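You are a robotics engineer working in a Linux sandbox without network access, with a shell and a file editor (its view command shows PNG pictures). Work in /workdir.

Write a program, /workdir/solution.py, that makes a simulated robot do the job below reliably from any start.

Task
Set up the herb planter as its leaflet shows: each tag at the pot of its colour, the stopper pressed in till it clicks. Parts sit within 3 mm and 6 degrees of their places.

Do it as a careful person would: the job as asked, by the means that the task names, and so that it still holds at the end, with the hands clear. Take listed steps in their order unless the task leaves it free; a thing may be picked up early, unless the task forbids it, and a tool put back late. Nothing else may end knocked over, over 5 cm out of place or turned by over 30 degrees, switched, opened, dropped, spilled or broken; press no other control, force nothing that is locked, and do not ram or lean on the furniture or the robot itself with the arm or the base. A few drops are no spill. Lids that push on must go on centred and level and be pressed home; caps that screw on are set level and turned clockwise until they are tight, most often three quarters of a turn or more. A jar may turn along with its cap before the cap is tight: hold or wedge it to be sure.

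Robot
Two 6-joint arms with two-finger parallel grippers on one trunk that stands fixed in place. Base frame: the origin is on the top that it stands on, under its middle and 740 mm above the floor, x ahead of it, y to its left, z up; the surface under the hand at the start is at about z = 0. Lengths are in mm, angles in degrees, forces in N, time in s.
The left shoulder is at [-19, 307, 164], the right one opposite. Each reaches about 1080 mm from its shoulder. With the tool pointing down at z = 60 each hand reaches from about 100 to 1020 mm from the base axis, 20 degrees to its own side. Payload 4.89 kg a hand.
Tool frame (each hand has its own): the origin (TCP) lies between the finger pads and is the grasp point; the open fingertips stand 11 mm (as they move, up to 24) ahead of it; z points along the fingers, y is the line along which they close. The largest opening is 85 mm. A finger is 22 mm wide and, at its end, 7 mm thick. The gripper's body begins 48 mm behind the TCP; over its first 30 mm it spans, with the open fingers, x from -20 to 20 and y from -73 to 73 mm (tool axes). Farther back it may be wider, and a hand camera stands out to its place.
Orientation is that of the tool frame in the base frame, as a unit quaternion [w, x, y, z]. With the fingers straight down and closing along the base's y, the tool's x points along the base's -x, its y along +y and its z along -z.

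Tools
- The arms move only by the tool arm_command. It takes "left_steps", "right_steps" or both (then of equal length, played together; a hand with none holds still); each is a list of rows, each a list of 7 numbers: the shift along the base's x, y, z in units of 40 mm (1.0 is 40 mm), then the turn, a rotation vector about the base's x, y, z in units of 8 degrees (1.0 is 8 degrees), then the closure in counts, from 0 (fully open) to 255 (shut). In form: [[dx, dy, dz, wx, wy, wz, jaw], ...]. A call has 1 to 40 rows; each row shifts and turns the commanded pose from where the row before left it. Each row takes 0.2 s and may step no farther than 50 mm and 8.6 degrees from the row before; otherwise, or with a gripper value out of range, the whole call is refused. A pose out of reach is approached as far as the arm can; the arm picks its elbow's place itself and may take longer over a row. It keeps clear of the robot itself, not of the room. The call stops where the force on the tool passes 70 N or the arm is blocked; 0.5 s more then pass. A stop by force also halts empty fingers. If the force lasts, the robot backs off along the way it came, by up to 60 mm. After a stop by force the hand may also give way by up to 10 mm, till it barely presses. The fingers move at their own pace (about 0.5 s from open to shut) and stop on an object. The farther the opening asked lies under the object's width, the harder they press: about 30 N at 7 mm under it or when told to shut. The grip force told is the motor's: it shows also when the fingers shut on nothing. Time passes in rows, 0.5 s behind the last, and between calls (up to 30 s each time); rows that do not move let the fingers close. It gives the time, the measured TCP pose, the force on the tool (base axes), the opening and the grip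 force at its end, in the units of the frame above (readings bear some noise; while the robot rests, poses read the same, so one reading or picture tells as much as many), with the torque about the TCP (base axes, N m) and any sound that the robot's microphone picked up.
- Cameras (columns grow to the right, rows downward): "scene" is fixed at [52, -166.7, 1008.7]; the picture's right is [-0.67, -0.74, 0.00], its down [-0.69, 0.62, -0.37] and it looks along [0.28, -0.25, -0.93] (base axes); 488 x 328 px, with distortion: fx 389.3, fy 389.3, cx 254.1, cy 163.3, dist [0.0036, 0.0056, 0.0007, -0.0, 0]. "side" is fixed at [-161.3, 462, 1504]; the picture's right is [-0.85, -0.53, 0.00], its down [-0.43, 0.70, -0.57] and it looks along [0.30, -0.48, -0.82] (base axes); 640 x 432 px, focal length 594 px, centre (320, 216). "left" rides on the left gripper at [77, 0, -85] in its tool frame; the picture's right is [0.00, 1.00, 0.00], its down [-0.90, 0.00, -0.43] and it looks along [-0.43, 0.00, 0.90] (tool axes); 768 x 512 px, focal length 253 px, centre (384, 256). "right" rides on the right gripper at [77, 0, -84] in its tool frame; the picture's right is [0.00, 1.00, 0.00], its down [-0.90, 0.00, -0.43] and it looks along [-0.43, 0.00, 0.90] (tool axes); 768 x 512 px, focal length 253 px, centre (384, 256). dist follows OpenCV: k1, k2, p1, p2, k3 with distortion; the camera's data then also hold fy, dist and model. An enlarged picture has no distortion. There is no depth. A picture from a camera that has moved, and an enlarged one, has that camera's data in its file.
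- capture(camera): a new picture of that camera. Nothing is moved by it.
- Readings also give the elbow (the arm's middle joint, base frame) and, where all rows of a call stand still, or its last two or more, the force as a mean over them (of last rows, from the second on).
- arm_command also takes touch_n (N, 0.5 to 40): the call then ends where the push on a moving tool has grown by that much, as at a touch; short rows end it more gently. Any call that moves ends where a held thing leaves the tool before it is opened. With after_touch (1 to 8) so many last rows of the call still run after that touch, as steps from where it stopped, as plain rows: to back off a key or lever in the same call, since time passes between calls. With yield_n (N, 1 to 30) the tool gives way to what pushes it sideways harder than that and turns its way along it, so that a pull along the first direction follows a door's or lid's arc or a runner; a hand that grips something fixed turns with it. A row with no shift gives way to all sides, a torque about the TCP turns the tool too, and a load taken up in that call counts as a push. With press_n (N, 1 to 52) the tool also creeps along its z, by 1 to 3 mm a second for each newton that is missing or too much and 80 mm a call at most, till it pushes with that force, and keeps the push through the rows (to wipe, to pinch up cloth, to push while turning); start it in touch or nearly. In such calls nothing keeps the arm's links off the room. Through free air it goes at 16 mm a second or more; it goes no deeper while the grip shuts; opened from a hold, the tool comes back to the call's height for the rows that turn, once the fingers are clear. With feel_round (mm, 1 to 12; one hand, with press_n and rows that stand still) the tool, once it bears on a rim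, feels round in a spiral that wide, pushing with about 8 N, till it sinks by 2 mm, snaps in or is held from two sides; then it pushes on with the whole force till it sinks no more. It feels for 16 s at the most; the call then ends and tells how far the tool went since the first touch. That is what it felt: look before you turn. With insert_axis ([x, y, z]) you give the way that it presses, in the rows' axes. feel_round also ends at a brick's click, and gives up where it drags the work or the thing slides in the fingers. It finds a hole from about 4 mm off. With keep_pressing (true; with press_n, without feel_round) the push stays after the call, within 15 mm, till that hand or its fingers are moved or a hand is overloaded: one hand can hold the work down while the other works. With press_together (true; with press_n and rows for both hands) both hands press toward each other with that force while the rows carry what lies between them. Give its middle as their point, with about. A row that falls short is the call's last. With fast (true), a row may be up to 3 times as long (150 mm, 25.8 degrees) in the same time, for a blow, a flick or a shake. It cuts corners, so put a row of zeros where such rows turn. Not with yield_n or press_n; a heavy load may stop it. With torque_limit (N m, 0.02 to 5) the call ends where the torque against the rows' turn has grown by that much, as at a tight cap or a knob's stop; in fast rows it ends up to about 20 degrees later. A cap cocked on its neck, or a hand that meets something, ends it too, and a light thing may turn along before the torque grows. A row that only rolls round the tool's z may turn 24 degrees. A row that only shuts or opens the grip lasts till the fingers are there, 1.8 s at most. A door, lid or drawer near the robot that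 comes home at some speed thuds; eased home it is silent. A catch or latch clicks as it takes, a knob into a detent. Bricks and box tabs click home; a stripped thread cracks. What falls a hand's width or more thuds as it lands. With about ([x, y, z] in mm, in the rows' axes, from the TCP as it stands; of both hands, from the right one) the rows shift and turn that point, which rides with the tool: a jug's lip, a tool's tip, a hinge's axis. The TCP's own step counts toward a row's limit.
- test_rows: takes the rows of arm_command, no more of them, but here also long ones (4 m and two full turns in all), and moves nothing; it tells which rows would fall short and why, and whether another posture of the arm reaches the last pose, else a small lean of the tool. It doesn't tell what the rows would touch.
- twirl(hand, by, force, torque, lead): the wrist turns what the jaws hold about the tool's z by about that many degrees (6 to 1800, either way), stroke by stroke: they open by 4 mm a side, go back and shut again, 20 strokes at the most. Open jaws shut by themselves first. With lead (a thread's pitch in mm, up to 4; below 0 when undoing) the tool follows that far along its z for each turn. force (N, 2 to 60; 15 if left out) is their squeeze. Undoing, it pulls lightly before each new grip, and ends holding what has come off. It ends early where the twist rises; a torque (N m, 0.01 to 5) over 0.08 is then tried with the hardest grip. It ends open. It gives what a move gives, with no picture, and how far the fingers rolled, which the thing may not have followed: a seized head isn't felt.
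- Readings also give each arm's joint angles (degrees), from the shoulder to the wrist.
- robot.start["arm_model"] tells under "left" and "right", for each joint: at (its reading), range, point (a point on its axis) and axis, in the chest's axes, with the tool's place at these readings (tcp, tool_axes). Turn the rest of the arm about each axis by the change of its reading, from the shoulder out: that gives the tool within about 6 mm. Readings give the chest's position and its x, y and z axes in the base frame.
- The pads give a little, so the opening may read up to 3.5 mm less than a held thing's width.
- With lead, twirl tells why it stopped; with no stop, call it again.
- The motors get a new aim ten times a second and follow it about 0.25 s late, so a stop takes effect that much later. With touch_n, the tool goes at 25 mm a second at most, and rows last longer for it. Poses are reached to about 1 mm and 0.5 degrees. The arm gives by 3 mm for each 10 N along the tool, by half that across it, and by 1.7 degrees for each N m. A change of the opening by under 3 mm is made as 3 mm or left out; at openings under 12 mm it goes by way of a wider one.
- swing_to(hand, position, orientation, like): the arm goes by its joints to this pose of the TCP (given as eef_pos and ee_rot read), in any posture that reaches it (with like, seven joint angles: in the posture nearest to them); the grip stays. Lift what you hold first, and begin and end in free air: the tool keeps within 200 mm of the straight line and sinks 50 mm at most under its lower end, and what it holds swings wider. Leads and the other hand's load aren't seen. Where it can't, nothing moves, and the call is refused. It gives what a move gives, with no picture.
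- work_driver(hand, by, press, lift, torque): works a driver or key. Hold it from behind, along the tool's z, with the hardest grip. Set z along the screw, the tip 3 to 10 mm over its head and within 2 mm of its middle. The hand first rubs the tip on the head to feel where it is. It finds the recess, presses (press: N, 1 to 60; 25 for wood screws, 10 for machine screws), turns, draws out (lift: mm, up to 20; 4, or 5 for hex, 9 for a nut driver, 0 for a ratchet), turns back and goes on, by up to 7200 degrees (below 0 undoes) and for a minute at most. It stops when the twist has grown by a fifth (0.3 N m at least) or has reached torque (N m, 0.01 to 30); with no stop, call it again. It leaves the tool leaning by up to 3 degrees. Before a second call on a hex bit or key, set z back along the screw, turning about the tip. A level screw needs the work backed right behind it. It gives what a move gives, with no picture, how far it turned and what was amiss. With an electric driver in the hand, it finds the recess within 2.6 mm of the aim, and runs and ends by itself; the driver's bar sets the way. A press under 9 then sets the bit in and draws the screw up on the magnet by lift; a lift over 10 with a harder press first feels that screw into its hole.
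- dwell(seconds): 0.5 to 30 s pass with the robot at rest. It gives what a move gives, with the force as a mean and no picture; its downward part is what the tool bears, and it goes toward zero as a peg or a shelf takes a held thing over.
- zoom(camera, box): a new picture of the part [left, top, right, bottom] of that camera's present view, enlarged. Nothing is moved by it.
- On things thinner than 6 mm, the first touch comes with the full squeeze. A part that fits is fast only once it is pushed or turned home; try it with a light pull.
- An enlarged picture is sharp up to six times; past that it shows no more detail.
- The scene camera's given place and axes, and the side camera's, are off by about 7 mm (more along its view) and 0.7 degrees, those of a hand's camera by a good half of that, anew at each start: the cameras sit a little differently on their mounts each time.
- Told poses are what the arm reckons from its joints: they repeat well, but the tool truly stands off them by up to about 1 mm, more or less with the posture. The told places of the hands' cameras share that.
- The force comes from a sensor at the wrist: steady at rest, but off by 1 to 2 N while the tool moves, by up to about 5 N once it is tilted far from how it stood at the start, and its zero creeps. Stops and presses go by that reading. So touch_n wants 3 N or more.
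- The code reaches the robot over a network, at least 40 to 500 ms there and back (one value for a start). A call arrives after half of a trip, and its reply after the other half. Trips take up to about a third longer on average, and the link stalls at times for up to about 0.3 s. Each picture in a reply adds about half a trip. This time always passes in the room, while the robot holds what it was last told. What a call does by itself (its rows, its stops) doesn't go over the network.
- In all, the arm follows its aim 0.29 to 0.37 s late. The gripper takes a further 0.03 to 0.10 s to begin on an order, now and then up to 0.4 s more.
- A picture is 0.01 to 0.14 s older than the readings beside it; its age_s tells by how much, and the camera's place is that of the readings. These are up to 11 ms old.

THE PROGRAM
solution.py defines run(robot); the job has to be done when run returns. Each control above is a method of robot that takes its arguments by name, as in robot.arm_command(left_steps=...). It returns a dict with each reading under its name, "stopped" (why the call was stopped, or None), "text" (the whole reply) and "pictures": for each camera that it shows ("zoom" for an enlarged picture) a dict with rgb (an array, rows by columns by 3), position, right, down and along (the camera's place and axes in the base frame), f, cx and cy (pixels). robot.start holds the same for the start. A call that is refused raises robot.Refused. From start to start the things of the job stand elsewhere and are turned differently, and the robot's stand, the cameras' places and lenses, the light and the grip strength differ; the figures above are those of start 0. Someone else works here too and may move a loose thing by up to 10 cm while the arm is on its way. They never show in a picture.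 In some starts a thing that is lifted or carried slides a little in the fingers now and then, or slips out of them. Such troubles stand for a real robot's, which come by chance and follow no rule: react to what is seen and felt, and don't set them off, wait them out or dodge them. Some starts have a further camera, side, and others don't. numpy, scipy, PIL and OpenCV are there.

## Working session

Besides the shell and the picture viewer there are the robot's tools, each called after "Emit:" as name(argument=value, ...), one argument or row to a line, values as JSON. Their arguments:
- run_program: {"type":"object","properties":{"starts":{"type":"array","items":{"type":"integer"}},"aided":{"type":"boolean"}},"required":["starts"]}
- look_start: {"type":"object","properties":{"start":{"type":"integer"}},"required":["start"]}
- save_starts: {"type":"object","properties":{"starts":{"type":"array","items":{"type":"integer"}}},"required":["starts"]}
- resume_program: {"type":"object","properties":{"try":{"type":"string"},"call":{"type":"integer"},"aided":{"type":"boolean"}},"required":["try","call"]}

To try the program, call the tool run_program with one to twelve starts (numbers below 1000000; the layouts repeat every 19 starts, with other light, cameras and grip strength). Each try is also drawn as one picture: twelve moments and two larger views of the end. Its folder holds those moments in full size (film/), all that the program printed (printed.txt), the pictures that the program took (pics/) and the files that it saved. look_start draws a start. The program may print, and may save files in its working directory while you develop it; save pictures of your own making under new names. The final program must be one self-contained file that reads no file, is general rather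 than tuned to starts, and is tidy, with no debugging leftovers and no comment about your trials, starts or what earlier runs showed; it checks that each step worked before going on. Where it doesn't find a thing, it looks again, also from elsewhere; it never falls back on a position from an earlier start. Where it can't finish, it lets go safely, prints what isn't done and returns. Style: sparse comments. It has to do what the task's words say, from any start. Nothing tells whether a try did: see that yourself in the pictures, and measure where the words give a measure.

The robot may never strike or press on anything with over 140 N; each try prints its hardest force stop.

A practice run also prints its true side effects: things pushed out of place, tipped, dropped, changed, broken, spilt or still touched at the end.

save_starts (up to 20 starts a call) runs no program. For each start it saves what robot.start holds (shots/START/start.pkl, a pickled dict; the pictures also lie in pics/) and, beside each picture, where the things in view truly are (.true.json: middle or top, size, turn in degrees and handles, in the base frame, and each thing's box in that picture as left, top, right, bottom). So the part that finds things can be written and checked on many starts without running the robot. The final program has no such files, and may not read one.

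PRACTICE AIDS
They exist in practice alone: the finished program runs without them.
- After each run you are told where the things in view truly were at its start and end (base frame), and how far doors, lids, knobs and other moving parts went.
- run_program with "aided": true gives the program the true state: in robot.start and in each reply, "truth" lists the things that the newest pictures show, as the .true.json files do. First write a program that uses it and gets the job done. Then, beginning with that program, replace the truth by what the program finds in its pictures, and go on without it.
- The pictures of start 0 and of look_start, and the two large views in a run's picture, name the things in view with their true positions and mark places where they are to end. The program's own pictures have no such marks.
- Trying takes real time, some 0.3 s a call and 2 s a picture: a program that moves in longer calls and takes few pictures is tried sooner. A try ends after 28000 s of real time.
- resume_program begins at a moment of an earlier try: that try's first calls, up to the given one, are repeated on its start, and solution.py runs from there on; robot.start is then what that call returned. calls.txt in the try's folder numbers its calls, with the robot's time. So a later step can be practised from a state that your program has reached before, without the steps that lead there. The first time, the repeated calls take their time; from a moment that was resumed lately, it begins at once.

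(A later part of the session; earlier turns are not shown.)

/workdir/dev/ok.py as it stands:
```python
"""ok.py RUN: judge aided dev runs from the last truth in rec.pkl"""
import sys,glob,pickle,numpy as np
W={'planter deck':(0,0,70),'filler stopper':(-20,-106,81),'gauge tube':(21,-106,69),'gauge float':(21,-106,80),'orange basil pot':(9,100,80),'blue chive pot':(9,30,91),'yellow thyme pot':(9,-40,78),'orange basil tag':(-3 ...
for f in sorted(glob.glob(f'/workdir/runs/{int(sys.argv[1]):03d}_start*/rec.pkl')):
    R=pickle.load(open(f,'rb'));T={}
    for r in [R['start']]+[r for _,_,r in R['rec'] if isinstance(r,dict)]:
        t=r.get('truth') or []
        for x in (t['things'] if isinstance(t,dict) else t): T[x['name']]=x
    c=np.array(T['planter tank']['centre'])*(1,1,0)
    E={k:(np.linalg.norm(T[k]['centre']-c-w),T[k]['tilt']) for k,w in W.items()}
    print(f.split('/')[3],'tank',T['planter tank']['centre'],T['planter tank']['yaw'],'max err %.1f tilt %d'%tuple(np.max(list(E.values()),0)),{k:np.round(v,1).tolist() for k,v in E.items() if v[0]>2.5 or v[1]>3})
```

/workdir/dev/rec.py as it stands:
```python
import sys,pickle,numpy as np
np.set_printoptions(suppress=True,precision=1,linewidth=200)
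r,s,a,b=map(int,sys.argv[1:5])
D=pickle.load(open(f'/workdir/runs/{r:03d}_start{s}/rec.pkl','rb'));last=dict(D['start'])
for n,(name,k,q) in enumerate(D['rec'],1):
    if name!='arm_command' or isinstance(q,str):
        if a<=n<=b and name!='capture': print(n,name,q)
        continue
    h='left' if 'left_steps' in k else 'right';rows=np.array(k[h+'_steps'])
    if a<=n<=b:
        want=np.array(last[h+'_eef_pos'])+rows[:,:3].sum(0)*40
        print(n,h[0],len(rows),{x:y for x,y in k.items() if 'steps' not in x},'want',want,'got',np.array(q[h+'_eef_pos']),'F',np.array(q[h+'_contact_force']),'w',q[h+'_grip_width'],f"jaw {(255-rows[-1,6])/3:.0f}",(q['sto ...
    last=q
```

```bash
cd /workdir && cat dev/src/h_job* dev/debug.py dev/build.py
```

```text
# ---------------------------------------------------------------- the job

def gap(plan):
    """How far the held part is over its goal."""
    return (plan.arm.tool @ plan.arm.hold - plan.goal.pose)[2, 3]


def hover(plan, height):
    """The tool's pose with the held part's foot at a height over its hole."""
    return shift(z=plan.arm.held.sink + height) @ plan.goal.pose @ plan.place @ inv(plan.arm.hold)


class Job(Planner):
    """Fits the parts one by one, and checks each."""

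    def __init__(self, robot):
        super().__init__(robot)
        self.stopper_home, self.way_back, self.unsure = False, None, {self.stopper}

    def lower(self, arm, height, force):
        """Goes straight down to a height, or till the tool meets something; tells how far short it stays."""
        stopped = self.command(arm, line(arm.tool, shift(z=height - arm.tool[2, 3]) @ arm.tool, 3), touch_n=force)["stopped"]
        short = arm.tool[2, 3] - height
        if not stopped and short > 2:
            self.command(arm, line(arm.tool, shift(z=short) @ arm.tool, 10))
        return arm.tool[2, 3] - height

    def push(self, arm, force, rows, **options):
        self.command(arm, [arm.tool] * rows, press_n=force, insert_axis=[0, 0, -1], **options)

    def lift(self, arm, height):
        """Goes straight up; after a push, part of the first move only takes the load off."""
        end = shift(z=height) @ arm.tool
        self.command(arm, line(arm.tool, end, 10) + [end])
        if norm((end - arm.tool)[:3, 3]) > 4:
            self.follow(arm, line(arm.tool, end, 10))

    def edge_in(self, part, plan):
        """Draws the open fingers in toward a part, most of all the one whose back may rest on a neighbour."""
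        arm = plan.arm
        backs = carry(arm.tool, [(0, side * (arm.width / 2 + 12), fingertip(arm.width) - 8) for side in (1, -1)])
        gaps = np.min([t.distance(backs) for t in self.others(part)], 0)
        arm.opening = plan.grip.width + 1.5
        self.command(arm, [arm.tool @ shift(y=1.3 * np.sign(gaps[0] - gaps[1]))] * 4)

    def straddle(self, part, plan):
        """Brings the open fingers down around a part."""
        arm, opening = plan.arm, plan.grip.width + 2 * plan.grip.play
        self.make_way(arm, plan.park)
        part.pose = part.pose @ plan.pick
        height = above(part, part.pose, part.pose @ plan.hand, hand_balls(opening))
        self.set_jaws(arm, opening)
        self.travel(arm, shift(z=height) @ part.pose @ plan.hand, gently=True)
        if self.refresh(self.look(arm), part):
            raise Trouble("things do not stand as they did")
        goal = part.pose @ plan.hand
        self.follow(arm, line(arm.tool, shift(z=height - 10) @ goal, 10))
        short = self.lower(arm, goal[2, 3], 6)
        if 2.5 < short < 8.5:
            self.note("narrowing", part, short)
            self.edge_in(part, plan)
            short = self.lower(arm, goal[2, 3], 6)
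        if self.refresh(self.look(arm), part) or short > 3:
            self.note("blocked", part, short)
            self.lift(arm, height)
            raise Trouble(f"the fingers did not get around the {part.name}")
        goal = part.pose @ plan.hand
        if norm((goal - arm.tool)[:2, 3]) > 1.3 and arm.opening == opening:
            self.follow(arm, [frame(goal[:3, :3], (*goal[:2, 3], arm.tool[2, 3]))])

    def take(self, part):
        """Picks a part up; gives the plan by which it did."""
        plan = self.choose(part)
        self.note("plan", part, plan)
        self.failed.append(plan)
        if not plan.arm.calibrated:
            self.calibrate(plan.arm)
        self.straddle(part, plan)
        arm, grip = plan.arm, plan.grip
        self.set_jaws(arm, max(grip.width - 14, 0))
        hold = inv(arm.tool) @ part.pose
        arm.held, arm.grip, arm.hold = part, grip, shift(y=-carry(hold, grip.patch.mean(0))[1]) @ hold
        in_holder = self.holder.pose is not None and over(self.holder, part.centre)
        origin = Goal(self.holder, inv(self.holder.pose) @ part.pose) if in_holder else Goal(None, part.pose)
        self.way_back = plan._replace(goal=origin, place=np.eye(4))
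        self.note("closed", part, arm.width)
        if not arm.has_hold():
            raise Trouble(f"the fingers did not close on the {part.name}")
        self.lift(arm, part.sink + 12)
        return plan

    def sight_held(self, arm, view):
        """Measures how the held part sits in the fingers: as it was taken, unless it has clearly slid."""
        part = arm.held
        if not arm.has_hold():
            raise Trouble(f"the {part.name} is no longer in the fingers")
        start, spin = arm.tool @ arm.hold, 0.01 if part.solids[0].is_round else 0.5
        axes = (start @ turn(Z, arm.grip.spin))[:3, :3]
        trials = [(0, start, ((0.2, 0.3, 0.2, 0.4, 0.2, spin), axes), (6, 4, 3, 2))]
        if unit(view.eye - part.centre)[2] < 0.92:  # a slide does not show from straight above
            trials += [(0.12, shift(z=-drop) @ start, ((0.2, 0.3, 1, 0.4, 0.2, spin), axes), (6, 4, 3, 2)) for drop in (4, 8)]
        trials += [(0.2, start, ((0.4, 2, 2, 4, 0.5, spin), axes), (14, 9, 5, 3, 2, 2))]
        share, part.pose = best_fit([view], part, self.others(None), trials)
        self.note("held", part, {0: share}, inv(start) @ part.pose, view)
        arm.hold = inv(arm.tool) @ part.pose

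    def line_up(self, plan):
        """Brings the held part to just over its hole, by sight of both; tells whether the hole was still there."""
        arm, base = plan.arm, plan.goal.base
        first = hover(plan, 22)
        if base is self.tank:
            aside = shift(z=100) @ first @ shift(x=-90)
            if self.room(arm, arm.inverse(aside), self.load(arm, arm.width, arm.hold, arm.held)).min() > 1.5:
                first = aside
        for tool in (first, None):
            self.travel(arm, hover(plan, 7) if tool is None else tool)
            view = self.look(arm)
            self.sight_held(arm, view)
            if base and (tool is first or base is not self.tank) and self.track(base, view):
                return False
        return True

    def insert(self, plan, nudge):
        """Lowers the held part, feeling for the hole if it misses; tells whether it went in."""
        arm, part = plan.arm, plan.arm.held
        snaps = part is self.stopper and plan.goal.base is self.deck
        self.follow(arm, line(arm.tool, shift(*nudge) @ hover(plan, 3), 8, 3))
        clicks = self.clicks
        self.lower(arm, arm.tool[2, 3] - gap(plan) - 9, 5)
        self.note("lowered", part, gap(plan), arm.force)
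        for _ in range(1 + (part is self.deck)):
            if plan.goal.base and gap(plan) > (7.5 if snaps else 2 if part is self.deck else 5.5):
                self.push(arm, 10, 3, feel_round=4)
                self.note("felt", part, gap(plan))
        if snaps and gap(plan) < 13:
            self.push(arm, 36, 10)
            self.command(arm, [arm.tool])
            self.stopper_home = self.clicks > clicks
            self.note("pushed", part, gap(plan), self.stopper_home, arm.force)
        # a part may have slid down in the fingers unseen, so a little short of the full depth counts
        if not (snaps and self.stopper_home) and gap(plan) > (np.clip(part.sink - 5, 4.5, 14) if plan.goal.base else 14):
            return False
        arm.hold = inv(arm.tool) @ shift(z=-gap(plan)) @ arm.tool @ arm.hold
        return True

    def set_in(self, plan):
        arm, part = plan.arm, plan.arm.held
        for nudge in ((0, 0), (0, 0), (1.5, 0), (-1.5, 0), (0, 1.5), (0, -1.5)):
            try:
                if plan.goal.base:
                    self.find(plan.goal.base)
                plan = self.replan(plan)
                if self.line_up(plan) and self.insert(plan, nudge):
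                    return
            except Trouble as trouble:
                if not arm.has_hold():
                    raise
                print(f"Setting the {part.name} in: {trouble}")
            self.lift(arm, np.clip(TANK_TOP + 35 - floor_under(part, arm.tool @ arm.hold), 0, 70))
        raise Trouble(f"the {part.name} did not go in")

    def let_go(self, arm):
        part = arm.held
        part.pose, arm.held, arm.hold = arm.tool @ arm.hold, None, None
        self.set_jaws(arm, arm.grip.width + 2 * arm.grip.play)
        self.lift(arm, above(part, part.pose, arm.tool, hand_balls(arm.opening)))

    def press_stopper(self):
        """Pushes the stopper home with the shut fingertips."""
        part, options, clicks = self.stopper, [], self.clicks
        hand, poses = shift(z=part.high[2] + fingertip(0)) @ STRADDLE, self.seat(part) @ part.symmetry
        for arm in self.calibrated():
            park = self.parks(self.other(arm))[0]
            cost, i = self.best_pose(arm, park, part, poses, Grip(0, 0, 0, None), hand)
            options.append((cost, arm, park, poses[i] @ hand))
        _, arm, park, tool = min(options, key=FIRST)
        self.make_way(arm, park)
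        self.set_jaws(arm, 0)
        self.travel(arm, shift(z=25) @ tool)
        self.lower(arm, tool[2, 3] - 3, 5)
        self.push(arm, 42, 10)
        self.note("pressed", part, arm.tool[2, 3] - tool[2, 3], arm.force)
        self.lift(arm, 40)
        self.stopper_home = self.clicks > clicks or self.study(part) > 0.65 and self.is_at_seat(part, 2)
        if not self.stopper_home:
            raise Trouble("the stopper did not click home")

    def is_at_seat(self, part, distance=2.8, angle=5.5):
        error = inv(self.seat(part)) @ part.pose
        askew = tilt(error) if part.solids[0].is_round else min(norm(twist(spin, error)) for spin in part.symmetry)
        return norm(carry(error, part.middle) - part.middle) < distance and askew < angle

    def is_in_place(self, part):
        if part is self.stopper:
            return self.is_at_seat(part, 8, 15)
        flush = part is not self.deck or tilt(part.pose) < 0.8 and (part.pose - self.seat(part))[2, 3] < 1.8
        return flush and self.is_at_seat(part)

    def confirm(self, part, views):
        """Notes a part as fitted if it is seen in its place, at first sight or on a closer study."""
        share = self.inspect(part, views, self.seat_trials(part, views)) if views else 0
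        if share < 0.45 or not self.is_in_place(part):
            part.pose = self.seat(part)
            share = self.study(part)
        if share > 0.35 and self.is_in_place(part):
            heading = np.degrees(np.arctan2(part.pose[1, 0], part.pose[0, 0]))
            level = shift(*part.pose[:2, 3], self.seat(part)[2, 3]) @ turn(Z, heading)
            part.pose, part.fitted = level if part is self.deck else self.seat(part), True

    def bring(self, part):
        """Takes a part to its seat, or to a stopover; gives the arm that did."""
        plan = self.take(part)
        self.stopper_home &= part is not self.stopper
        self.set_in(plan)
        self.failed, self.doubted, clicks = [], set(), self.clicks
        self.let_go(plan.arm)
        self.stopper_home |= part is self.stopper and plan.goal.base is self.deck and self.clicks > clicks
        return plan.arm

    def free_hands(self):
        """Puts back what a hand still holds, and forgets the place of what it has lost."""
        for arm in self.arms:
            part = arm.held
            if part is None:
                continue
            try:
                if arm.has_hold():
                    self.set_in(self.way_back)
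            except Trouble as trouble:
                print(f"Putting the {part.name} back: {trouble}")
                if arm.has_hold():
                    self.lower(arm, arm.tool[2, 3] - 110, 5)
            try:
                self.let_go(arm)
            finally:
                self.lose(part, 250)

    def attempt(self, part):
        self.free_hands()
        self.find(self.base_of(part))
        self.find(part)
        if part in self.unsure:
            self.study(part)
        self.unsure.add(part)
        views = [] if self.is_in_place(part) else [self.look(self.bring(part))]
        if not self.is_at_seat(part, 10, 20):
            return
        if part is self.stopper and not self.stopper_home:
            self.press_stopper()
            views = []
        self.confirm(part, views)

    def install(self, part):
        for _ in range(12):
            if part.fitted:
                return
            try:
                self.attempt(part)
            except Trouble as trouble:
                print(f"Fitting the {part.name}: {trouble}")
        if not part.fitted:
            raise Trouble(f"the {part.name} could not be fitted")

    def review(self):
        """Looks the planter over once more, for parts that have since left their seats."""
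        views = self.look_round([carry(self.deck.pose, (x, 0, 30)) for x in (-70, 90)], 230, self.calibrated())
        for part in self.parts[1:]:
            part.fitted = False
            with suppress(Trouble):
                self.confirm(part, views)

    def run(self):
        try:
            self.survey()
            self.note("surveyed")
            for part in self.parts:
                self.install(part)
            self.review()
            for part in self.parts:
                self.install(part)
        except Trouble as trouble:
            print(f"Giving up: {trouble}")
        for step in (self.free_hands, *(partial(self.park, arm) for arm in self.arms)):
            with suppress(Trouble):
                step()
        missing = [part.name for part in self.parts if not part.fitted]
        print("Not fitted: " + ", ".join(missing) if missing else "The planter is set up.")


def run(robot):
    Job(robot).run()


import pickle, time, builtins, traceback, os
NAMES={'planter deck':'deck','filler stopper':'stopper','gauge tube':'gauge tube','gauge float':'float','orange basil pot':'basil pot','blue chive pot':'chive pot','yellow thyme pot':'thyme pot','orange basil tag':'basil tag','blue chive tag':'chive tag','yellow thyme tag':'thyme tag','planter tank':'tank','planter parts holder':'holder','herb planter leaflet':'leaflet'}
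np.set_printoptions(suppress=True, precision=1, linewidth=200)
STATE = dict(n=0, clock=0, truth={}, log='log.txt', sheet=[], t0=time.process_time())
def print(*a):
    with open(STATE['log'], 'a') as f: builtins.print(f"[{STATE['n']} {STATE['clock']:.0f}s]", *a, file=f)
def _truth(r):
    T = r.get('truth')
    if T:
        for t in (T['things'] if isinstance(T, dict) else T):
            if t['name'] in NAMES: STATE['truth'][NAMES[t['name']]] = (t, STATE['n'])
DROPS = 0.0
def _drop(k):
    job = STATE['job']; rng = STATE.setdefault('rng', np.random.default_rng(int(abs(job.arms[0].tool[0, 3] * 10) + job.arms[1].tool[2, 3] * 1000)))
    for a in job.arms:
        rows = k.get(a.name + '_steps')
        if rows and a.held and len(k) == 1 and len(rows) > 9 and sum(r[2] > 0 for r in rows[:2]) and np.abs(np.array(rows)[:, :2]).sum() > 2 and a.held.name not in STATE.setdefault('seen', set()):
            STATE['seen'].add(a.held.name)
            if rng.random() < DROPS:
                i = int(rng.integers(0, 6)); jaw = rows[0][6]
                k[a.name + '_steps'] = rows[:i] + [r[:6] + [max(jaw - 3 * (min(a.grip.width, 14) + 7), 0)] for r in rows[i:i + 3]] + [[0] * 6 + [jaw]] * 2
                print('DROP', a.held.name, i); return True
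class Recorder:
    def __init__(s, robot):
        s.robot, s.start, s.Refused, s.rec = robot, robot.start, robot.Refused, []
        _truth(s.start)
    def __getattr__(s, name):
        def call(**k):
            STATE['n'] += 1
            fake = name == 'arm_command' and _drop(k)
            try: r = getattr(s.robot, name)(**k)
            except s.Refused as e:
                s.rec.append((name, k, str(e))); raise
            if fake: r = dict(r, stopped='the held thing left the tool')
            STATE['clock'] = r.get('clock', STATE['clock']); _truth(r)
            q = dict(r); q['pictures'] = {c: {a: b for a, b in p.items() if a != 'rgb'} for c, p in (r.get('pictures') or {}).items()}
            s.rec.append((name, k, q))
            if r.get('stopped') and 'touch_n' not in k or 'heard' in r.get('text', ''):
                print('   >>', r.get('stopped'), [l for l in r['text'].splitlines() if 'heard' in l])
            return r
        return call
def _err(thing, pose):
    if thing.name not in STATE['truth'] or pose is None: return ''
    t, n = STATE['truth'][thing.name]
    d = carry(pose, thing.middle) - t['centre']
    yaw = (np.degrees(np.arctan2(pose[1, 0], pose[0, 0])) - t['yaw'] + 90) % 180 - 90
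    return f"| err {d} yaw {'-' if thing.solids[0].is_round else round(yaw, 1)} tilt {tilt(pose):.0f}/{t['tilt']}" + ('' if n >= STATE['n'] - 0 else f' (old {n})')
def _six(T): return np.r_[T[:3, 3], twist(np.eye(4), T)]
def _crop(job, view, part, label):
    c = view.project(part.centre); h = int(np.clip(part.radius * view.focal / norm(part.centre - view.eye) * 1.5, 50, 380)); k = 130 / h
    im = cv2.warpAffine(np.clip(view.image, 0, 255).astype(np.uint8), np.array([[k, 0, -(c[0] - h) * k], [0, k, -(c[1] - h) * k]]), (260, 260), flags=cv2.INTER_CUBIC)
    for t in {part, job.base_of(part)}:
        if t.pose is None: continue
        P, N, o, w = view.edges(t, job.others(t), 2)
        for p, oo, ww in zip(view.project(P), o, w):
            cv2.circle(im, tuple(np.int32((p - c + h) * k * 16).tolist()), 10, (0, 255, 255) if abs(oo) < .8 and ww[0] > .15 * ww[1] else (255, 0, 255), -1, cv2.LINE_AA, 4)
    cv2.putText(im, f"{STATE['n']} {label}", (3, 12), 0, .42, (255, 255, 0), 1)
    STATE['sheet'].append(im)
def _note(self, what, thing=None, *a):
    name = thing.name if thing else ''
    if what in ('identify', 'refresh', 'rival'):
        print(f'  {what} {name} {a[0]:.2f}', None if a[1] is None else carry(a[1], thing.middle), _err(thing, a[1]), *[round(float(x), 2) for x in a[2:]])
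    elif what == 'plan':
        P = a[0]; h = turn(Z, -P.grip.spin) @ P.hand
        print(f"PLAN {name} {P.arm.name} cost {P.cost:.1f} lean {np.degrees(np.arctan2(-h[1, 2], -h[2, 2])):.0f} w{P.grip.width} hand {P.hand[:3, 3]} to {P.goal.base and P.goal.base.name} {P.goal.pose[:3, 3]}")
    elif what in ('held', 'check'):
        print(f'  {what} {name}', [round(float(v), 2) for v in a[0].values()], _six(a[1]), *[round(float(x), 2) for x in a[3:]], _err(thing, thing.pose), _err(self.base_of(thing), self.base_of(thing).pose) * (what == 'check'))
        _crop(self, a[2], thing, what + ' ' + name)
    elif what == 'surveyed':
        print('SURVEY walls', [t.pose[:2, 3] for t in self.things[-3:-1]], 'rel', self.things[-3].pose[1, 3] + 200 - self.tank.centre[1], self.things[-2].pose[0, 3] - 200 - self.tank.centre[0], 'mount', _six(self.arms[0].mount.pose))
        for t in self.things[:-3]: print('     ', t.name, None if t.pose is None else t.centre, _err(t, t.pose))
    else:
        print(f'  {what} {name}', *[round(float(x), 1) if isinstance(x, (float, np.floating)) else x for x in a])
Scene.note = _note
SNAPS = []
def _vs(v): return dict(n=v.n, arm=v.arm.name, balls=v.balls, told=v.told, focal=v.focal, centre=v.centre)
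def _hook(cls, kind, getpart, getviews):
    old = getattr(cls, kind)
    def new(self, *a):
        SNAPS.append(dict(kind=kind, part=getpart(a).name, views=[_vs(v) for v in getviews(a)], things=[(t.name, None if t.pose is None else t.pose.copy(), t.fitted) for t in self.things],
            arms=[dict(tool=m.tool, width=m.width, hold=m.hold, held=m.held and m.held.name, grip=m.grip and tuple(m.grip), mount=m.mount.pose, gain=m.gain, joints=m.joints) for m in self.arms], truth=dict(STATE['truth'])))
        return old(self, *a)
    setattr(cls, kind, new)
_hook(Job, 'sight_held', lambda a: a[0].held, lambda a: [a[1]])
_hook(Scene, 'track', lambda a: a[0], lambda a: [a[1]])
_hook(Scene, 'inspect', lambda a: a[0], lambda a: a[1])
_look = Scene.look
def _look2(self, arm):
    v = _look(self, arm); v.n = STATE['n']; return v
Scene.look = _look2
def run(robot):
    R = Recorder(robot); job = Job(R); STATE['job'] = job
    try: job.run()
    except Exception: print('CRASH', traceback.format_exc())
    print('cpu', round(time.process_time() - STATE['t0']))
    if STATE['log'] == 'log.txt':
        pickle.dump(dict(start=robot.start, rec=R.rec), open('rec.pkl', 'wb'))
    pickle.dump(SNAPS, open(STATE['log'].replace('log.txt', 'snaps.pkl'), 'wb'))
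    S = STATE['sheet']
    if S:
        S += [S[0] * 0] * (-len(S) % 6)
        cv2.imwrite(STATE['log'].replace('log.txt', 'sheet.jpg'), np.vstack([np.hstack(S[i:i + 6]) for i in range(0, len(S), 6)])[..., ::-1])
    builtins.print(*[l for l in open(STATE['log']) if any(k in l for k in ('Fitting', 'Setting', 'Giving', 'CRASH', 'Not fitted', 'set up', 'Putting'))][:8], sep='')
import sys,glob,re
src=''.join(open(f).read() for f in sorted(glob.glob('/workdir/dev/src/*.py')))
if 'final' in sys.argv:
    src=re.sub(r'\n    def note\(self, \*args\):\n        pass\n','',src)
    src=re.sub(r'^ *self\.note\(.*\)\n','',src,flags=re.M)
    assert 'note(' not in src
else: src+=open('/workdir/dev/debug.py').read().replace('DROPS = 0.0','DROPS = '+(sys.argv[2] if 'drop' in sys.argv else '0.0'))
compile(src,'s','exec');open('/workdir/solution.py','w').write(src);print(len(src.splitlines()),'lines')
```

```bash
cd /workdir && cat dev/v.sh dev/odd.sh; python dev/ok.py 23; echo; dev/odd.sh 23 68 | cut -c1-220 | tail -70
```

```text
#!/bin/bash
# v.sh run start from to
f=$(ls /workdir/runs/$(printf %03d $1)_start$2/log.txt)
awk -v a=${3:-0} -v b=${4:-99999} '{n=$1; sub(/\[/,"",n); if ($1 ~ /^\[[0-9]+$/) c=n+0; if (c>=a && c<=b) print}' $f | sed -e 's/ [0-9]*s\]/]/' -e 's/  */ /g' -e 's/ yaw - / /g' -e 's/ tilt 0\/0//g' -e 's/stopped in row [0-9]* ([a-z]* hand): //' -e 's/; the commanded pose.*\(got\|one\)//' -e 's/\[ /[/g' | cut -c1-200
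#!/bin/bash
# only the unusual lines
/workdir/dev/v.sh $1 $2 ${3:-18} ${4:-9999} | awk '
/ refresh /{ if ($0 !~ /refresh [a-z ]* 0\.[5-9]/ && $0 !~ /refresh [a-z ]* 1\.0/) print; next}
/ held /{ if ($0 !~ /\[0\.[5-9][0-9]*\] \[-?[01]\.[0-9]* -?[01]\.[0-9]* -?[01]\./) print; next}
/ check /{ if ($0 !~ /\[0\.[6-9][0-9]*\] \[-?[01]\.[0-9]* -?[01]\.[0-9]* -?[01]\./) print; next}
/ closed /{next}
/ lowered /{ if ($0 !~ /[a-z] -?[012]\.[0-9] \[/) print; next}
/it sank and bears/{next}
/ PLAN /{ if ($0 ~ /cost [3-9]|cost [0-9][0-9]|to None|to holder/) print; next}
{print}' | cut -c1-165
023_start57 tank [433.0, -360.0, 34.0] -90.0 max err 322.5 tilt 90 {'blue chive tag': [322.5, 90.0]}
023_start61 tank [383.0, -210.0, 34.0] -90.0 max err 1.4 tilt 0 {}
023_start62 tank [428.0, -160.0, 34.0] -90.0 max err 371.4 tilt 90 {'gauge float': [145.6, 90.0], 'orange basil pot': [217.7, 0.0], 'blue chive pot': [198.4, 0.0], 'yellow thyme pot': [362.9, 0.0], 'orange basil tag': [371.4, 0.0], 'blue chive tag': [356.5, 0.0], 'yellow thyme tag': [189.4, 0.0]}
023_start63 tank [432.0, -161.0, 34.0] -90.0 max err 358.4 tilt 90 {'orange basil tag': [350.3, 90.0], 'blue chive tag': [358.4, 0.0]}
023_start64 tank [433.0, -260.0, 34.0] -90.0 max err 1.4 tilt 0 {}
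023_start66 tank [382.0, -110.0, 34.0] -90.0 max err 2.2 tilt 0 {}
023_start67 tank [433.0, -160.0, 34.0] -90.0 max err 360.8 tilt 180 {'yellow thyme pot': [13.0, 180.0], 'orange basil tag': [360.8, 90.0], 'blue chive tag': [355.5, 0.0]}
023_start68 tank [383.0, -110.0, 34.0] -90.0 max err 18.1 tilt 180 {'orange basil tag': [18.1, 180.0]}

[21] rival gauge tube 0.00 None 
[41] identify stopper 0.65 [371.9 -428. 25.9] | err [-0.1 1. -0.1]
[41] check stopper [0.83] [212.2 9.5 -54.8 -0. -0. 90.1] | err [-0.1 1. -0.1] | err [-1.3 0.2 -0.8] yaw -0.1
[48] calibrated deck left [-0.3 2.4 -5.8 -0. 0.3 0. ]
[58] DROP stopper 2
[58] >> the held thing left the tool []
[58] Fitting the stopper: what the hand held has slipped out
[62] identify stopper 0.57 [371.1 -429.1 26. ] | err [-0.9 -0.1 -0. ]
[68] identify stopper 0.75 [371.7 -429.1 25.9] | err [-0.3 -0.1 -0.1]
[68] check stopper [0.86] [213.2 9.5 -55. 0. 0. 90.1] | err [-0.3 -0.1 -0.1] | err [-1.2 0.1 -0.8] yaw -0.1
[72] rival float 0.09 [297.9 -321. 28.8] | err [-49.1 59. -12.2] tilt 87/0
[84] >> None ['heard: snap']
[85] pushed stopper -4.5 True [-3.8 9.6 35.5]
[117] DROP float 0
[117] >> the held thing left the tool ['heard: thud']
[117] Fitting the float: what the hand held has slipped out
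[121] identify float 0.50 [347.2 -380.8 41. ] | err [0.2 0.2 -0. ]
[127] identify float 0.49 [346.9 -380.1 41. ] | err [-0.1 0.9 -0. ]
[127] check float [0.71] [165.5 -56.9 -38.7 -0. 0. 90.1] | err [-0.1 0.9 -0. ] | err [0.2 0.3 -0.8] yaw -0.1
[192] DROP thyme pot 5
[192] >> the held thing left the tool ['heard: thud']
[192] Fitting the thyme pot: what the hand held has slipped out
[196] identify thyme pot 0.28 [254.6 186.1 27.5] | err [-12.4 -19.9 0.5] tilt 78/77
[202] identify thyme pot 0.50 [266.5 206.5 27.4] | err [-0.5 0.5 0.4] tilt 78/77
[202] check thyme pot [0.7] [-322. -153.2 -15.2 39.7 -85.6 -105.7] | err [-0.5 0.5 0.4] tilt 78/77 | err [-0.5 0.4 -0.8] yaw -0.0
[228] rival thyme tag 0.13 [265.7 -360. 27. ] | err [-0.3 0. -0. ] yaw -0.7 0.24 0.98
[249] DROP basil tag 5
[249] >> the held thing left the tool ['heard: thud']
[249] Fitting the basil tag: what the hand held has slipped out
[253] identify basil tag 0.29 [255.6 -345.2 27. ] | err [-3.4 -1.2 -18. ] yaw 10.7 tilt 0/180
[259] identify basil tag 0.47 [258.4 -344.5 27. ] | err [-0.6 -0.5 -18. ] yaw 0.4 tilt 0/180
[259] check basil tag [0.71] [335.4 -91.2 -54.5 -0.1 0. 25.5] | err [-0.6 -0.5 -18. ] yaw 0.4 tilt 0/180 | err [0. -0.3 -1. ] yaw -0.1
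[300] The planter is set up.
[300] cpu 112
```

```bash
cd /workdir && dev/odd.sh 23 67 | cut -c1-200 | head -120
```

```text
[27] DROP deck 1
[27] >> the held thing left the tool []
[27] Fitting the deck: what the hand held has slipped out
[31] identify deck 0.68 [181.8 -145.3 8.5] | err [0.8 0.7 -0.5] yaw 0.0
[37] identify deck 0.77 [181.9 -145.3 8.2] | err [0.9 0.7 -0.8] yaw -0.1
[37] check deck [0.95] [-14. -252.5 -61.3 -0. -0. 77.9] | err [0.9 0.7 -0.8] yaw -0.1 | err [1.4 0.9 0.4] yaw 0.0
[49] held deck [0.7] [0.1 0.5 -2.2 2.5 0.1 0.2] | err [0.9 0.5 -0.5] yaw -0.4 tilt 3/3 
[63] identify stopper 0.50 [383.9 -539.3 11.9] | err [1.9 1.7 -0.1]
[63] check stopper [0.56] [274.3 -31.3 -69. 0. 0. 89.9] | err [1.8 1.6 -0.2] | err [0.6 -0.1 -0.7] yaw 0.1
[63] check stopper [0.78] [275.4 -31.8 -70.2 -0.5 -0. 89.9] | err [1.5 0.6 -1.4] | err [0.6 -0.1 -0.7] yaw 0.1
[70] rival stopper 0.46 [383.5 -539.8 12. ] | err [1.5 1.2 0. ] 0.65 0.97
[73] DROP stopper 1
[73] >> the held thing left the tool []
[73] Fitting the stopper: what the hand held has slipped out
[77] identify stopper 0.56 [380.2 -577.8 12. ] | err [1.2 5.2 -0. ] tilt 0/180
[77] PLAN stopper right cost 7.2 lean -50 w24 hand [0. -13.7 34.6] to deck [414.8 -265.1 68.8]
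[81] refresh stopper 0.39 [379.6 -580.6 12. ] | err [0.6 2.4 -0. ] tilt 0/180
[81] rival stopper 0.43 [380.2 -582.1 12. ] | err [1.2 0.9 0. ] tilt 180/180 0.85 0.96
[81] refresh holder 0.47 [346.8 -413. 11.2] | err [0.8 1. -0.8] yaw 0.2
[81] Fitting the stopper: things do not stand as they did
[81] PLAN stopper right cost 8.7 lean -50 w24 hand [0. -13.7 34.6] to deck [414.8 -265.1 68.8]
[84] refresh stopper 0.37 [379.7 -580.6 12. ] | err [0.7 2.4 -0. ] tilt 0/180
[84] rival stopper 0.40 [380.2 -582.1 12. ] | err [1.2 0.9 0. ] tilt 180/180 0.84 0.96
[87] refresh stopper 0.47 [379.6 -580.6 12. ] | err [0.6 2.4 -0. ] tilt 0/180
[87] rival stopper 0.32 [380. -579.5 12. ] | err [1. 3.5 -0. ] tilt 0/180 0.68 0.97
[91] Fitting the stopper: the stopper is no longer in the fingers
[96] identify stopper 0.06 [317.5 -466.2 26. ] | err [-78.5 -184.2 -64. ] tilt 0/90
[98] identify stopper 0.07 [317. -465.6 26. ] | err [-79. -183.6 -64. ] tilt 0/90
[101] identify stopper 0.16 [436.5 -200.2 89.8] | err [40.5 81.8 -0.2] tilt 0/90
[103] identify stopper 0.28 [396.6 -281.8 89.8] | err [0.6 0.2 -0.2] tilt 0/90
[109] identify stopper 0.41 [396.9 -281.1 90. ] | err [0.9 0.9 -0. ] tilt 90/90
[109] check stopper [0.76] [22.7 -28.1 21.5 32.7 -108.2 -108.1] | err [0.9 0.9 -0. ] tilt 90/90 | err [0.8 0. -0.9] yaw 0.1
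[109] PLAN stopper left cost 3.4 lean -60 w24 hand [0. -17.5 32.4] to deck [415. -265. 68.5]
[116] calibrated deck left [4.4 0.4 -1.5 -0.2 -0.2 -0.2]
[131] lowered stopper 9.2 [-2.2 1.4 -1.5]
[132] felt stopper 3.1
[133] >> None ['heard: snap']
[134] pushed stopper -1.0 True [-3.5 6.9 37.6]
[148] DROP gauge tube 2
[148] >> the held thing left the tool []
[148] Fitting the gauge tube: what the hand held has slipped out
[152] identify gauge tube 0.44 [177.6 -307.9 31. ] | err [1.6 0.1 0. ]
[159] identify gauge tube 0.46 [177.2 -308.3 31. ] | err [1.2 -0.3 -0. ]
[159] check gauge tube [0.63] [41. -278.1 -37.1 -0.1 0. 89.8] | err [1.2 -0.3 -0. ] | err [0.7 0.6 -1. ] yaw 0.2
[159] check gauge tube [0.66] [41. -278.1 -37.1 -0.1 0. 89.8] | err [1.2 -0.3 -0.1] | err [0.7 0.6 -1. ] yaw 0.2
[189] held float [0.41] [0.1 -0. 0. 0.1 0. -0. ] | err [-0.4 0.6 -0.8] tilt 0/1 
[191] held float [0.45] [0.1 -0.1 0. -0.1 0. 0. ] | err [-0.2 0.6 -0.9] tilt 0/1 
[207] DROP basil pot 4
[207] >> the held thing left the tool ['heard: thud']
[207] Fitting the basil pot: what the hand held has slipped out
[211] identify basil pot 0.23 [285.5 53. 27.9] | err [2.5 -31. -0.1] tilt 78/77
[217] identify basil pot 0.26 [285.7 58.1 27.9] | err [2.7 -25.9 -0.1] tilt 78/77
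[217] check basil pot [0.39] [-162.6 -151.6 -14.8 62.4 57. 70.2] | err [3.1 -26. -0.1] tilt 78/77 | err [-0. 0.5 -1. ] yaw 0.1
[217] check basil pot [0.41] [-162.6 -151.6 -14.8 62.4 57. 70.2] | err [3. -26. -0.1] tilt 78/77 | err [-0. 0.5 -1. ] yaw 0.1
[221] refresh basil pot 0.44 [286. 58. 27.9] | err [3. -26. -0.1] tilt 78/77
[221] rival basil pot 0.29 [288.7 62.2 45.8] | err [5.7 -21.8 17.8] tilt 0/77 0.61 0.88
[224] refresh basil pot 0.28 [289.3 58.6 27.9] | err [6.3 -25.4 -0.1] tilt 78/77
[224] rival basil pot 0.36 [284. 84.3 27.9] | err [1. 0.3 -0.1] tilt 78/77 0.24 0.28
[224] blocked basil pot -0.3
[225] Fitting the basil pot: the fingers did not get around the basil pot
[231] identify basil pot 0.42 [283.9 85.5 27.9] | err [0.9 1.5 -0.1] tilt 78/77
[231] check basil pot [0.73] [-101.2 -147.5 -15. 65.2 -51.7 -63.7] | err [0.9 1.5 -0.2] tilt 78/77 | err [-0. 0.5 -1. ] yaw 0.1
[260] DROP chive pot 3
[260] >> the held thing left the tool ['heard: thud']
[260] Fitting the chive pot: what the hand held has slipped out
[264] identify chive pot 0.31 [447.9 37. 56.9] | err [0.9 0. -0.1]
[270] identify chive pot 0.39 [447.6 37.7 56.9] | err [0.6 0.7 -0.1]
[270] check chive pot [0.82] [-167.4 5.3 -33.6 -0.1 0.1 89.9] | err [0.6 0.7 -0.1] | err [0.5 0.3 -1. ] yaw 0.1
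[299] DROP thyme pot 1
[299] >> the held thing left the tool []
[299] Fitting the thyme pot: what the hand held has slipped out
[303] identify thyme pot 0.35 [104.5 -92.7 43.8] | err [2.5 -2.7 -0.2] tilt 0/180
[310] identify thyme pot 0.41 [102. -90. 43.8] | err [-0. 0. -0.2] tilt 0/180
[310] check thyme pot [0.5] [-110.5 -339.8 -33. -0. 0.1 89.9] | err [0.8 0.2 -0.2] tilt 0/180 | err [0.6 0.5 -1.2] yaw 0.1
[310] check thyme pot [0.53] [-110.5 -339.9 -33.1 -0. 0.1 89.9] | err [0.7 0.2 -0.2] tilt 0/180 | err [0.6 0.5 -1.2] yaw 0.1
[314] rival thyme pot 0.32 [101.1 -89.3 43.8] | err [-0.9 0.7 -0.2] tilt 0/180 0.81 0.36
[317] refresh thyme pot 0.43 [99.9 -88.6 43.8] | err [-2.1 1.4 -0.2] tilt 0/180
[317] rival thyme pot 0.32 [99.9 -88.6 43.8] | err [-2.1 1.4 -0.2] tilt 0/180 0.8 0.47
[318] Fitting the thyme pot: the fingers did not close on the thyme pot
[322] identify thyme pot 0.38 [101.1 -87.9 43.8] | err [-0.9 1.1 -0.2] tilt 0/180
[328] identify thyme pot 0.43 [101.7 -88.8 43.8] | err [-0.3 0.2 -0.2] tilt 0/180
[328] check thyme pot [0.51] [-111.7 -340.9 -33. -0. 0.1 89.9] | err [-0.3 0.4 -0.2] tilt 0/180 | err [0.6 0.5 -1.2] yaw 0.1
[328] check thyme pot [0.52] [-111.7 -340.9 -33.1 -0. 0.1 89.9] | err [-0.3 0.4 -0.2] tilt 0/180 | err [0.6 0.5 -1.2] yaw 0.1
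[331] refresh thyme pot 0.47 [101.8 -88.8 43.7] | err [-0.2 0.2 -0.3] tilt 0/180
[331] rival thyme pot 0.35 [103.3 -88.7 43.8] | err [1.3 0.3 -0.2] tilt 0/180 0.78 0.89
[334] refresh thyme pot 0.38 [102. -89. 43.6] | err [-0. 0. -0.4] tilt 0/180
[334] rival thyme pot 0.32 [102.8 -88.8 43.7] | err [0.8 0.2 -0.3] tilt 0/180 0.74 0.92
[334] blocked thyme pot 1.1
[335] Fitting the thyme pot: the fingers did not get around the thyme pot
[341] identify thyme pot 0.38 [102.7 -88. 43.8] | err [0.7 1. -0.2] tilt 0/180
[341] check thyme pot [0.46] [-112.7 -339.4 -33. -0. 0.1 89.9] | err [1.2 1.4 -0.2] tilt 0/180 | err [0.6 0.5 -1.2] yaw 0.1
[341] check thyme pot [0.58] [-111.6 -341.4 -43.4 -1.3 1.3 89.9] | err [0.4 0.2 -10.6] tilt 2/180 | err [0.6 0.5 -1.2] yaw 0.1
[353] held thyme pot [0.53] [0.8 2.9 0.2 2. 0.2 0. ] | err [1. -0.3 -10.1] tilt 2/178 
[357] lowered thyme pot 4.5 [-0.2 -0.7 1.1]
[371] DROP thyme tag 0
[371] >> the held thing left the tool []
[371] Fitting the thyme tag: what the hand held has slipped out
[375] identify thyme tag 0.29 [312.1 -359.6 27. ] | err [1.1 0.4 -0. ] yaw -0.3
[381] identify thyme tag 0.53 [312.1 -359.1 27. ] | err [1.1 0.9 -0. ] yaw -0.1
[381] check thyme tag [0.76] [159.1 -89.4 -54.3 -0.1 -0.2 -177.3] | err [1.1 0.9 -0. ] yaw -0.1 | err [0.8 0.4 -1.2] yaw 0.2
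[406] rival basil tag 0.29 [313.4 -415.1 27. ] | err [-0.6 0.9 -0. ] yaw -0.0 0.55 0.98
[409] DROP basil tag 5
[409] >> the held thing left the tool ['heard: thud']
[409] Fitting the basil tag: what the hand held has slipped out
[413] identify basil tag 0.35 [495.9 -397.9 2.3] | err [0.9 1.1 -0.7] yaw 1.3 tilt 90/90
[421] identify basil tag 0.43 [496. -398.2 2.3] | err [1. 0.8 -0.7] yaw 0.6 tilt 90/90
[421] check basil tag [0.77] [354.6 110. -57.1 84.2 -37.1 -37.1] | err [1. 0.8 -0.7] yaw 0.6 tilt 90/90 | err [0.2 0.1 -1.3] yaw 0.1
[421] Fitting the basil tag: no hand gets at the basil tag
[427] identify basil tag 0.40 [495.8 -398. 2.3] | err [0.8 1. -0.7] yaw 0.2 tilt 90/90
[427] check basil tag [0.7] [354.6 109.8 -57.2 84.2 -37.3 -37.3] | err [0.9 0.9 -0.7] yaw 0.4 tilt 90/90 | err [0.2 0.1 -1.3] yaw 0.1
[427] Fitting the basil tag: no hand gets at the basil tag
[433] identify basil tag 0.40 [495.8 -397.6 2.3] | err [0.8 1.4 -0.7] yaw 0.5 tilt 90/90
[433] check basil tag [0.72] [354.1 109.8 -57.2 84.2 -37.2 -37.2] | err [0.8 1.4 -0.8] yaw 0.5 tilt 90/90 | err [0.2 0.1 -1.3] yaw 0.1
[433] Fitting the basil tag: no hand gets at the basil tag
[439] identify basil tag 0.39 [496.1 -398. 2.3] | err [1.1 1. -0.7] yaw 0.7 tilt 90/90
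[439] check basil tag [0.73] [354.5 110. -57.3 84.2 -37.1 -37.1] | err [1. 1. -0.8] yaw 0.6 tilt 90/90 | err [0.2 0.1 -1.3] yaw 0.1
[439] Fitting the basil tag: no hand gets at the basil tag
[445] identify basil tag 0.43 [495.7 -397.8 2.3] | err [0.7 1.2 -0.7] yaw 0.3 tilt 90/90
[445] check basil tag [0.77] [354.3 109.6 -57.3 84.1 -37.4 -37.4] | err [0.7 1.2 -0.9] yaw 0.2 tilt 90/90 | err [0.2 0.1 -1.3] yaw 0.1
[445] Fitting the basil tag: no hand gets at the basil tag
```

```bash
cd /workdir && dev/v.sh 23 68 249 300 | cut -c1-200; ls runs/023_start67 runs/023_start67/film | head -40
```

```text
[249] DROP basil tag 5
[249] >> the held thing left the tool ['heard: thud']
[249] Fitting the basil tag: what the hand held has slipped out
[253] identify basil tag 0.29 [255.6 -345.2 27. ] | err [-3.4 -1.2 -18. ] yaw 10.7 tilt 0/180
[259] identify basil tag 0.47 [258.4 -344.5 27. ] | err [-0.6 -0.5 -18. ] yaw 0.4 tilt 0/180
[259] check basil tag [0.71] [335.4 -91.2 -54.5 -0.1 0. 25.5] | err [-0.6 -0.5 -18. ] yaw 0.4 tilt 0/180 | err [0. -0.3 -1. ] yaw -0.1
[259] PLAN basil tag left cost 1.0 lean -20 w40 hand [0. -5.9 53.5] to deck [350.2 -9.2 59.4]
[263] refresh basil tag 0.68 [258.6 -344.8 27. ] | err [-0.4 -0.8 -18. ] yaw -1.1 tilt 0/180
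[266] refresh basil tag 0.63 [258.5 -344.9 26.9] | err [-0.5 -0.9 -18.1] yaw -1.0 tilt 0/180
[267] closed basil tag 39.9
[270] held basil tag [0.58] [-0. -0.6 0.1 0.1 0. 0.1] | err [0.4 -0. -18.3] yaw -1.1 tilt 0/180 
[270] refresh deck 0.96 [383. -108.9 68.9] | err [-0. 0.1 -1.1] yaw -0.0
[272] held basil tag [0.64] [-0. -0.2 0. -0. 0. 0.2] | err [-0. -0.3 -17.7] yaw -0.8 tilt 0/180 
[272] refresh deck 0.96 [383.2 -108.8 69.1] | err [0.2 0.2 -0.9] yaw -0.1
[274] lowered basil tag 0.7 [0.4 -0.7 1.6]
[277] check basil tag [0.71] [-0.6 0.2 0.8 -0.3 -0.1 0.6] | err [-0.6 0.1 -17.7] yaw -0.4 tilt 0/180 | err [-0. 0.4 -1. ] yaw -0.1
[277] PLAN chive tag left cost 2.1 lean -40 w40 hand [0. -11.5 51.4] to deck [350. -78.5 59.5]
[281] refresh chive tag 0.74 [317.5 -458.6 27. ] | err [-0.5 -0.6 -0. ] yaw -0.3
[284] refresh chive tag 0.80 [317.7 -458.4 27. ] | err [-0.3 -0.4 -0. ] yaw -0.3
[285] closed chive tag 39.9
[288] held chive tag [0.86] [-0. -0.3 -0. 0.5 -0. 0.2] | err [0.4 0.3 0.2] yaw 0.0 tilt 1/1 
[288] refresh deck 0.94 [383.1 -108.5 69. ] | err [0.1 0.5 -1. ] yaw -0.0
[290] held chive tag [0.86] [-0. -0. -0. 0.1 0. 0.1] | err [0. -0.1 0.6] yaw 0.1 
[290] refresh deck 0.94 [383.2 -108.5 69.2] | err [0.2 0.5 -0.8] yaw -0.0
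[292] lowered chive tag 0.6 [0.6 -1.2 1.8]
[295] check chive tag [0.9] [-0.1 0.1 0. -0. -0.1 0.1] | err [0.2 0.7 -0.5] yaw 0.0 | err [0.1 0.6 -1. ] yaw -0.0
[299] check stopper [0.92] [0. -0. -0.1 -0. 0. 0. ] | err [0.2 0.2 -0.5] | err [0.2 0.2 -0.9] yaw 0.0
[299] check gauge tube [0.74] [-0. -0. -0. -0. -0.1 0. ] | err [0.3 0.2 -0.4] | err [0.2 0.1 -0.9] yaw 0.0
[299] check float [0.74] [0. -0. -0.1 0. 0.1 -0. ] | err [0.3 0.1 -0.4] | err [0.3 0.1 -0.9] yaw 0.0
[299] check basil pot [0.94] [0.2 0.2 0.5 0.2 -0.1 -0. ] | err [0.3 1. 0.2] | err [0.3 0.1 -0.9] yaw 0.0
[299] check chive pot [0.95] [-0.2 0.4 0.8 0.1 0. -0. ] | err [-0.5 0.4 0.6] | err [0.3 0.1 -0.9] yaw 0.0
[299] check thyme pot [0.9] [0.2 0.1 0.1 -0.1 0.2 0. ] | err [-0.6 0.8 -0.1] | err [0.3 0.1 -0.9] yaw 0.0
[299] check thyme tag [0.87] [0. -0.1 -0.2 -0.1 0. -0.2] | err [0.2 0.1 -0.5] yaw -0.2 | err [0.2 0.1 -0.9] yaw 0.0
[299] check basil tag [0.67] [-0.6 -0.1 -0.1 -0.3 -0.4 0.9] | err [-0.7 -0.2 -18.7] yaw -0.1 tilt 1/180 | err [0.3 0.1 -0.9] yaw 0.0
[299] check chive tag [0.79] [-0.1 -0.2 -0. -0. -0.1 0.1] | err [0.1 0.2 -0.5] yaw 0.1 | err [0.3 0.1 -0.9] yaw 0.0
[300] The planter is set up.
[300] cpu 112
runs/023_start67:
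calls.txt
film
film.png
log.txt
pics
printed.txt
rec.pkl
sheet.jpg
snaps.pkl
solution.py

runs/023_start67/film:
00_0s.png
01_77s.png
02_101s.png
03_155s.png
04_231s.png
05_288s.png
06_429s.png
07_536s.png
08_740s.png
09_1021s.png
10_1137s.png
11_1308s.png
```

```bash
cd /workdir && cat dev/pic.py; python dev/rec.py 23 67 290 312 | cut -c1-200; python dev/pic.py 23:67:306 23:67:308 23:67:310 23:67:360
```

```text
import sys,glob,cv2,numpy as np,os
def picfile(r,s,n):
    d=f'/workdir/runs/{int(r):03d}_start{s}'
    caps=[int(l.split()[0]) for l in open(d+'/calls.txt') if 'capture' in l]
    fs=sorted((f for f in glob.glob(d+'/pics/*.png') if not os.path.basename(f).startswith('000_')),key=lambda f:int(os.path.basename(f).split('_')[0]))
    return fs[caps.index(int(n))]
if __name__=='__main__':
    ims=[]
    for a in sys.argv[1:]:
        im=cv2.imread(picfile(*a.split(':')));im=np.clip(im*(130/np.percentile(im,80)),0,255).astype(np.uint8) if np.percentile(im,80)<130 else im
        cv2.putText(im,a,(5,20),0,.7,(0,255,255),2);ims.append(cv2.resize(im,(600,400),interpolation=cv2.INTER_AREA) if len(sys.argv)>3 else im)
    n=min(3,len(ims)) if len(ims)!=4 else 2
    ims+=[ims[0]*0]*(-len(ims)%n)
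    cv2.imwrite('/tmp/p.png',np.vstack([np.hstack(ims[i:i+n]) for i in range(0,len(ims),n)]))
290 r 3 {} want [ 441.3 -130.3  181.9] got [ 441.4 -130.3  181.8] F [-0.2 -0.8 -0.4] w 70.1 jaw 70  
291 r 12 {} want [178.8   5.  192.3] got [179.    5.1 191.8] F [ 0.6 -0.5  0. ] w 70.1 jaw 70  
292 r 8 {'touch_n': 9} want [178.8   5.  122.3] got [178.9   5.3 123. ] F [ 0.4 -0.6 -0.1] w 70.1 jaw 70  
294 r 3 {} want [178.7   4.9 112.3] got [178.8   5.1 112.6] F [ 0.1 -0.5  0. ] w 70.1 jaw 70  
295 r 16 {'touch_n': 6} want [178.8   5.1  66.9] got [178.5   4.7  66. ] F [-0.1 -0.7  0.5] w 70.1 jaw 70  
297 r 3 {} want [178.5   4.7  66. ] got [178.4   4.6  66.3] F [-0.4 -0.6  1.5] w 55.5 jaw 42  
298 r 7 {} want [178.4   4.6 122.3] got [178.2   4.4 121.1] F [ 0.2 -0.4 -1.1] w 55.5 jaw 42  
299 r 6 {} want [178.2   4.4 217.1] got [178.8   4.9 217.6] F [-0.1 -0.4 -0.2] w 42.5 jaw 42 the held thing left the tool 
300 r 3 {} want [178.8   4.9 217.6] got [178.8   4.9 217.6] F [-0.2 -0.6 -0.5] w 70.4 jaw 70  
301 r 7 {} want [178.8   4.9 273.8] got [178.7   4.6 273.8] F [-0.5 -0.8  0.1] w 70.4 jaw 70  
302 r 3 {} want [181.    1.  247.7] got [181.2   0.9 247.2] F [-0.1 -0.2  0.1] w 70.4 jaw 70  
304 r 9 {} want [102.3 -80.3 179.2] got [102.  -80.5 179.9] F [ 0.8 -0.3 -0.7] w 70.4 jaw 70  
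306 r 10 {} want [ 156.3 -125.1  165.3] got [ 156.6 -124.3  165.6] F [ 0.9 -0.5 -1.3] w 70.4 jaw 70  
308 r 20 {} want [ 287.7 -243.8  573.3] got [ 287.6 -243.9  573. ] F [-0.2 -0.4 -0.4] w 70.4 jaw 70  
309 l 28 {} want [122.1 -78.  177.9] got [122.6 -77.9 177.5] F [ 0.1 -0.4  0. ] w 70.4 jaw 70  
311 l 3 {} want [122.6 -77.9 177.5] got [122.7 -77.9 177.6] F [-0.1 -0.7 -0.2] w 70.4 jaw 70  
312 l 10 {} want [104.8 -89.8 133.1] got [103.7 -90.  133.3] F [-0.6 -1.6  0. ] w 70.4 jaw 70  Traceback (most recent call last):
  File "/workdir/dev/pic.py", line 10, in <module>
    im=cv2.imread(picfile(*a.split(':')));im=np.clip(im*(130/np.percentile(im,80)),0,255).astype(np.uint8) if np.percentile(im,80)<130 else im
                  ~~~~~~~^^^^^^^^^^^^^^^
  File "/workdir/dev/pic.py", line 6, in picfile
    return fs[caps.index(int(n))]
              ~~~~~~~~~~^^^^^^^^
ValueError: 306 is not in list
```

```bash
cd /workdir && grep capture runs/023_start67/calls.txt | awk '{print $1}' | tr '\n' ' '; python dev/pic.py 23:67:303 23:67:305 23:67:307 23:67:310
```

```text
3 4 7 9 11 13 15 17 21 24 31 33 35 37 41 44 49 51 56 59 61 63 67 70 77 81 84 87 91 96 98 101 103 105 107 109 112 114 116 120 123 127 129 138 142 145 152 154 156 159 164 167 171 173 178 182 185 189 191 196 201 204 211 213 215 217 221 224 227 229 231 236 239 243 245 250 254 257 264 266 268 270 275 278 282 284 289 293 296 303 305 307 310 314 317 322 324 326 328 331 334 337 339 341 346 349 353 355 360 365 368 375 377 379 381 385 388 392 394 399 403 406 413 415 419 421 423 425 427 429 431 433 435 437 439 441 443 445 447 449 451 453 455 457 459 461 463 465 467 469 471 473 475 477 479 481 
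```

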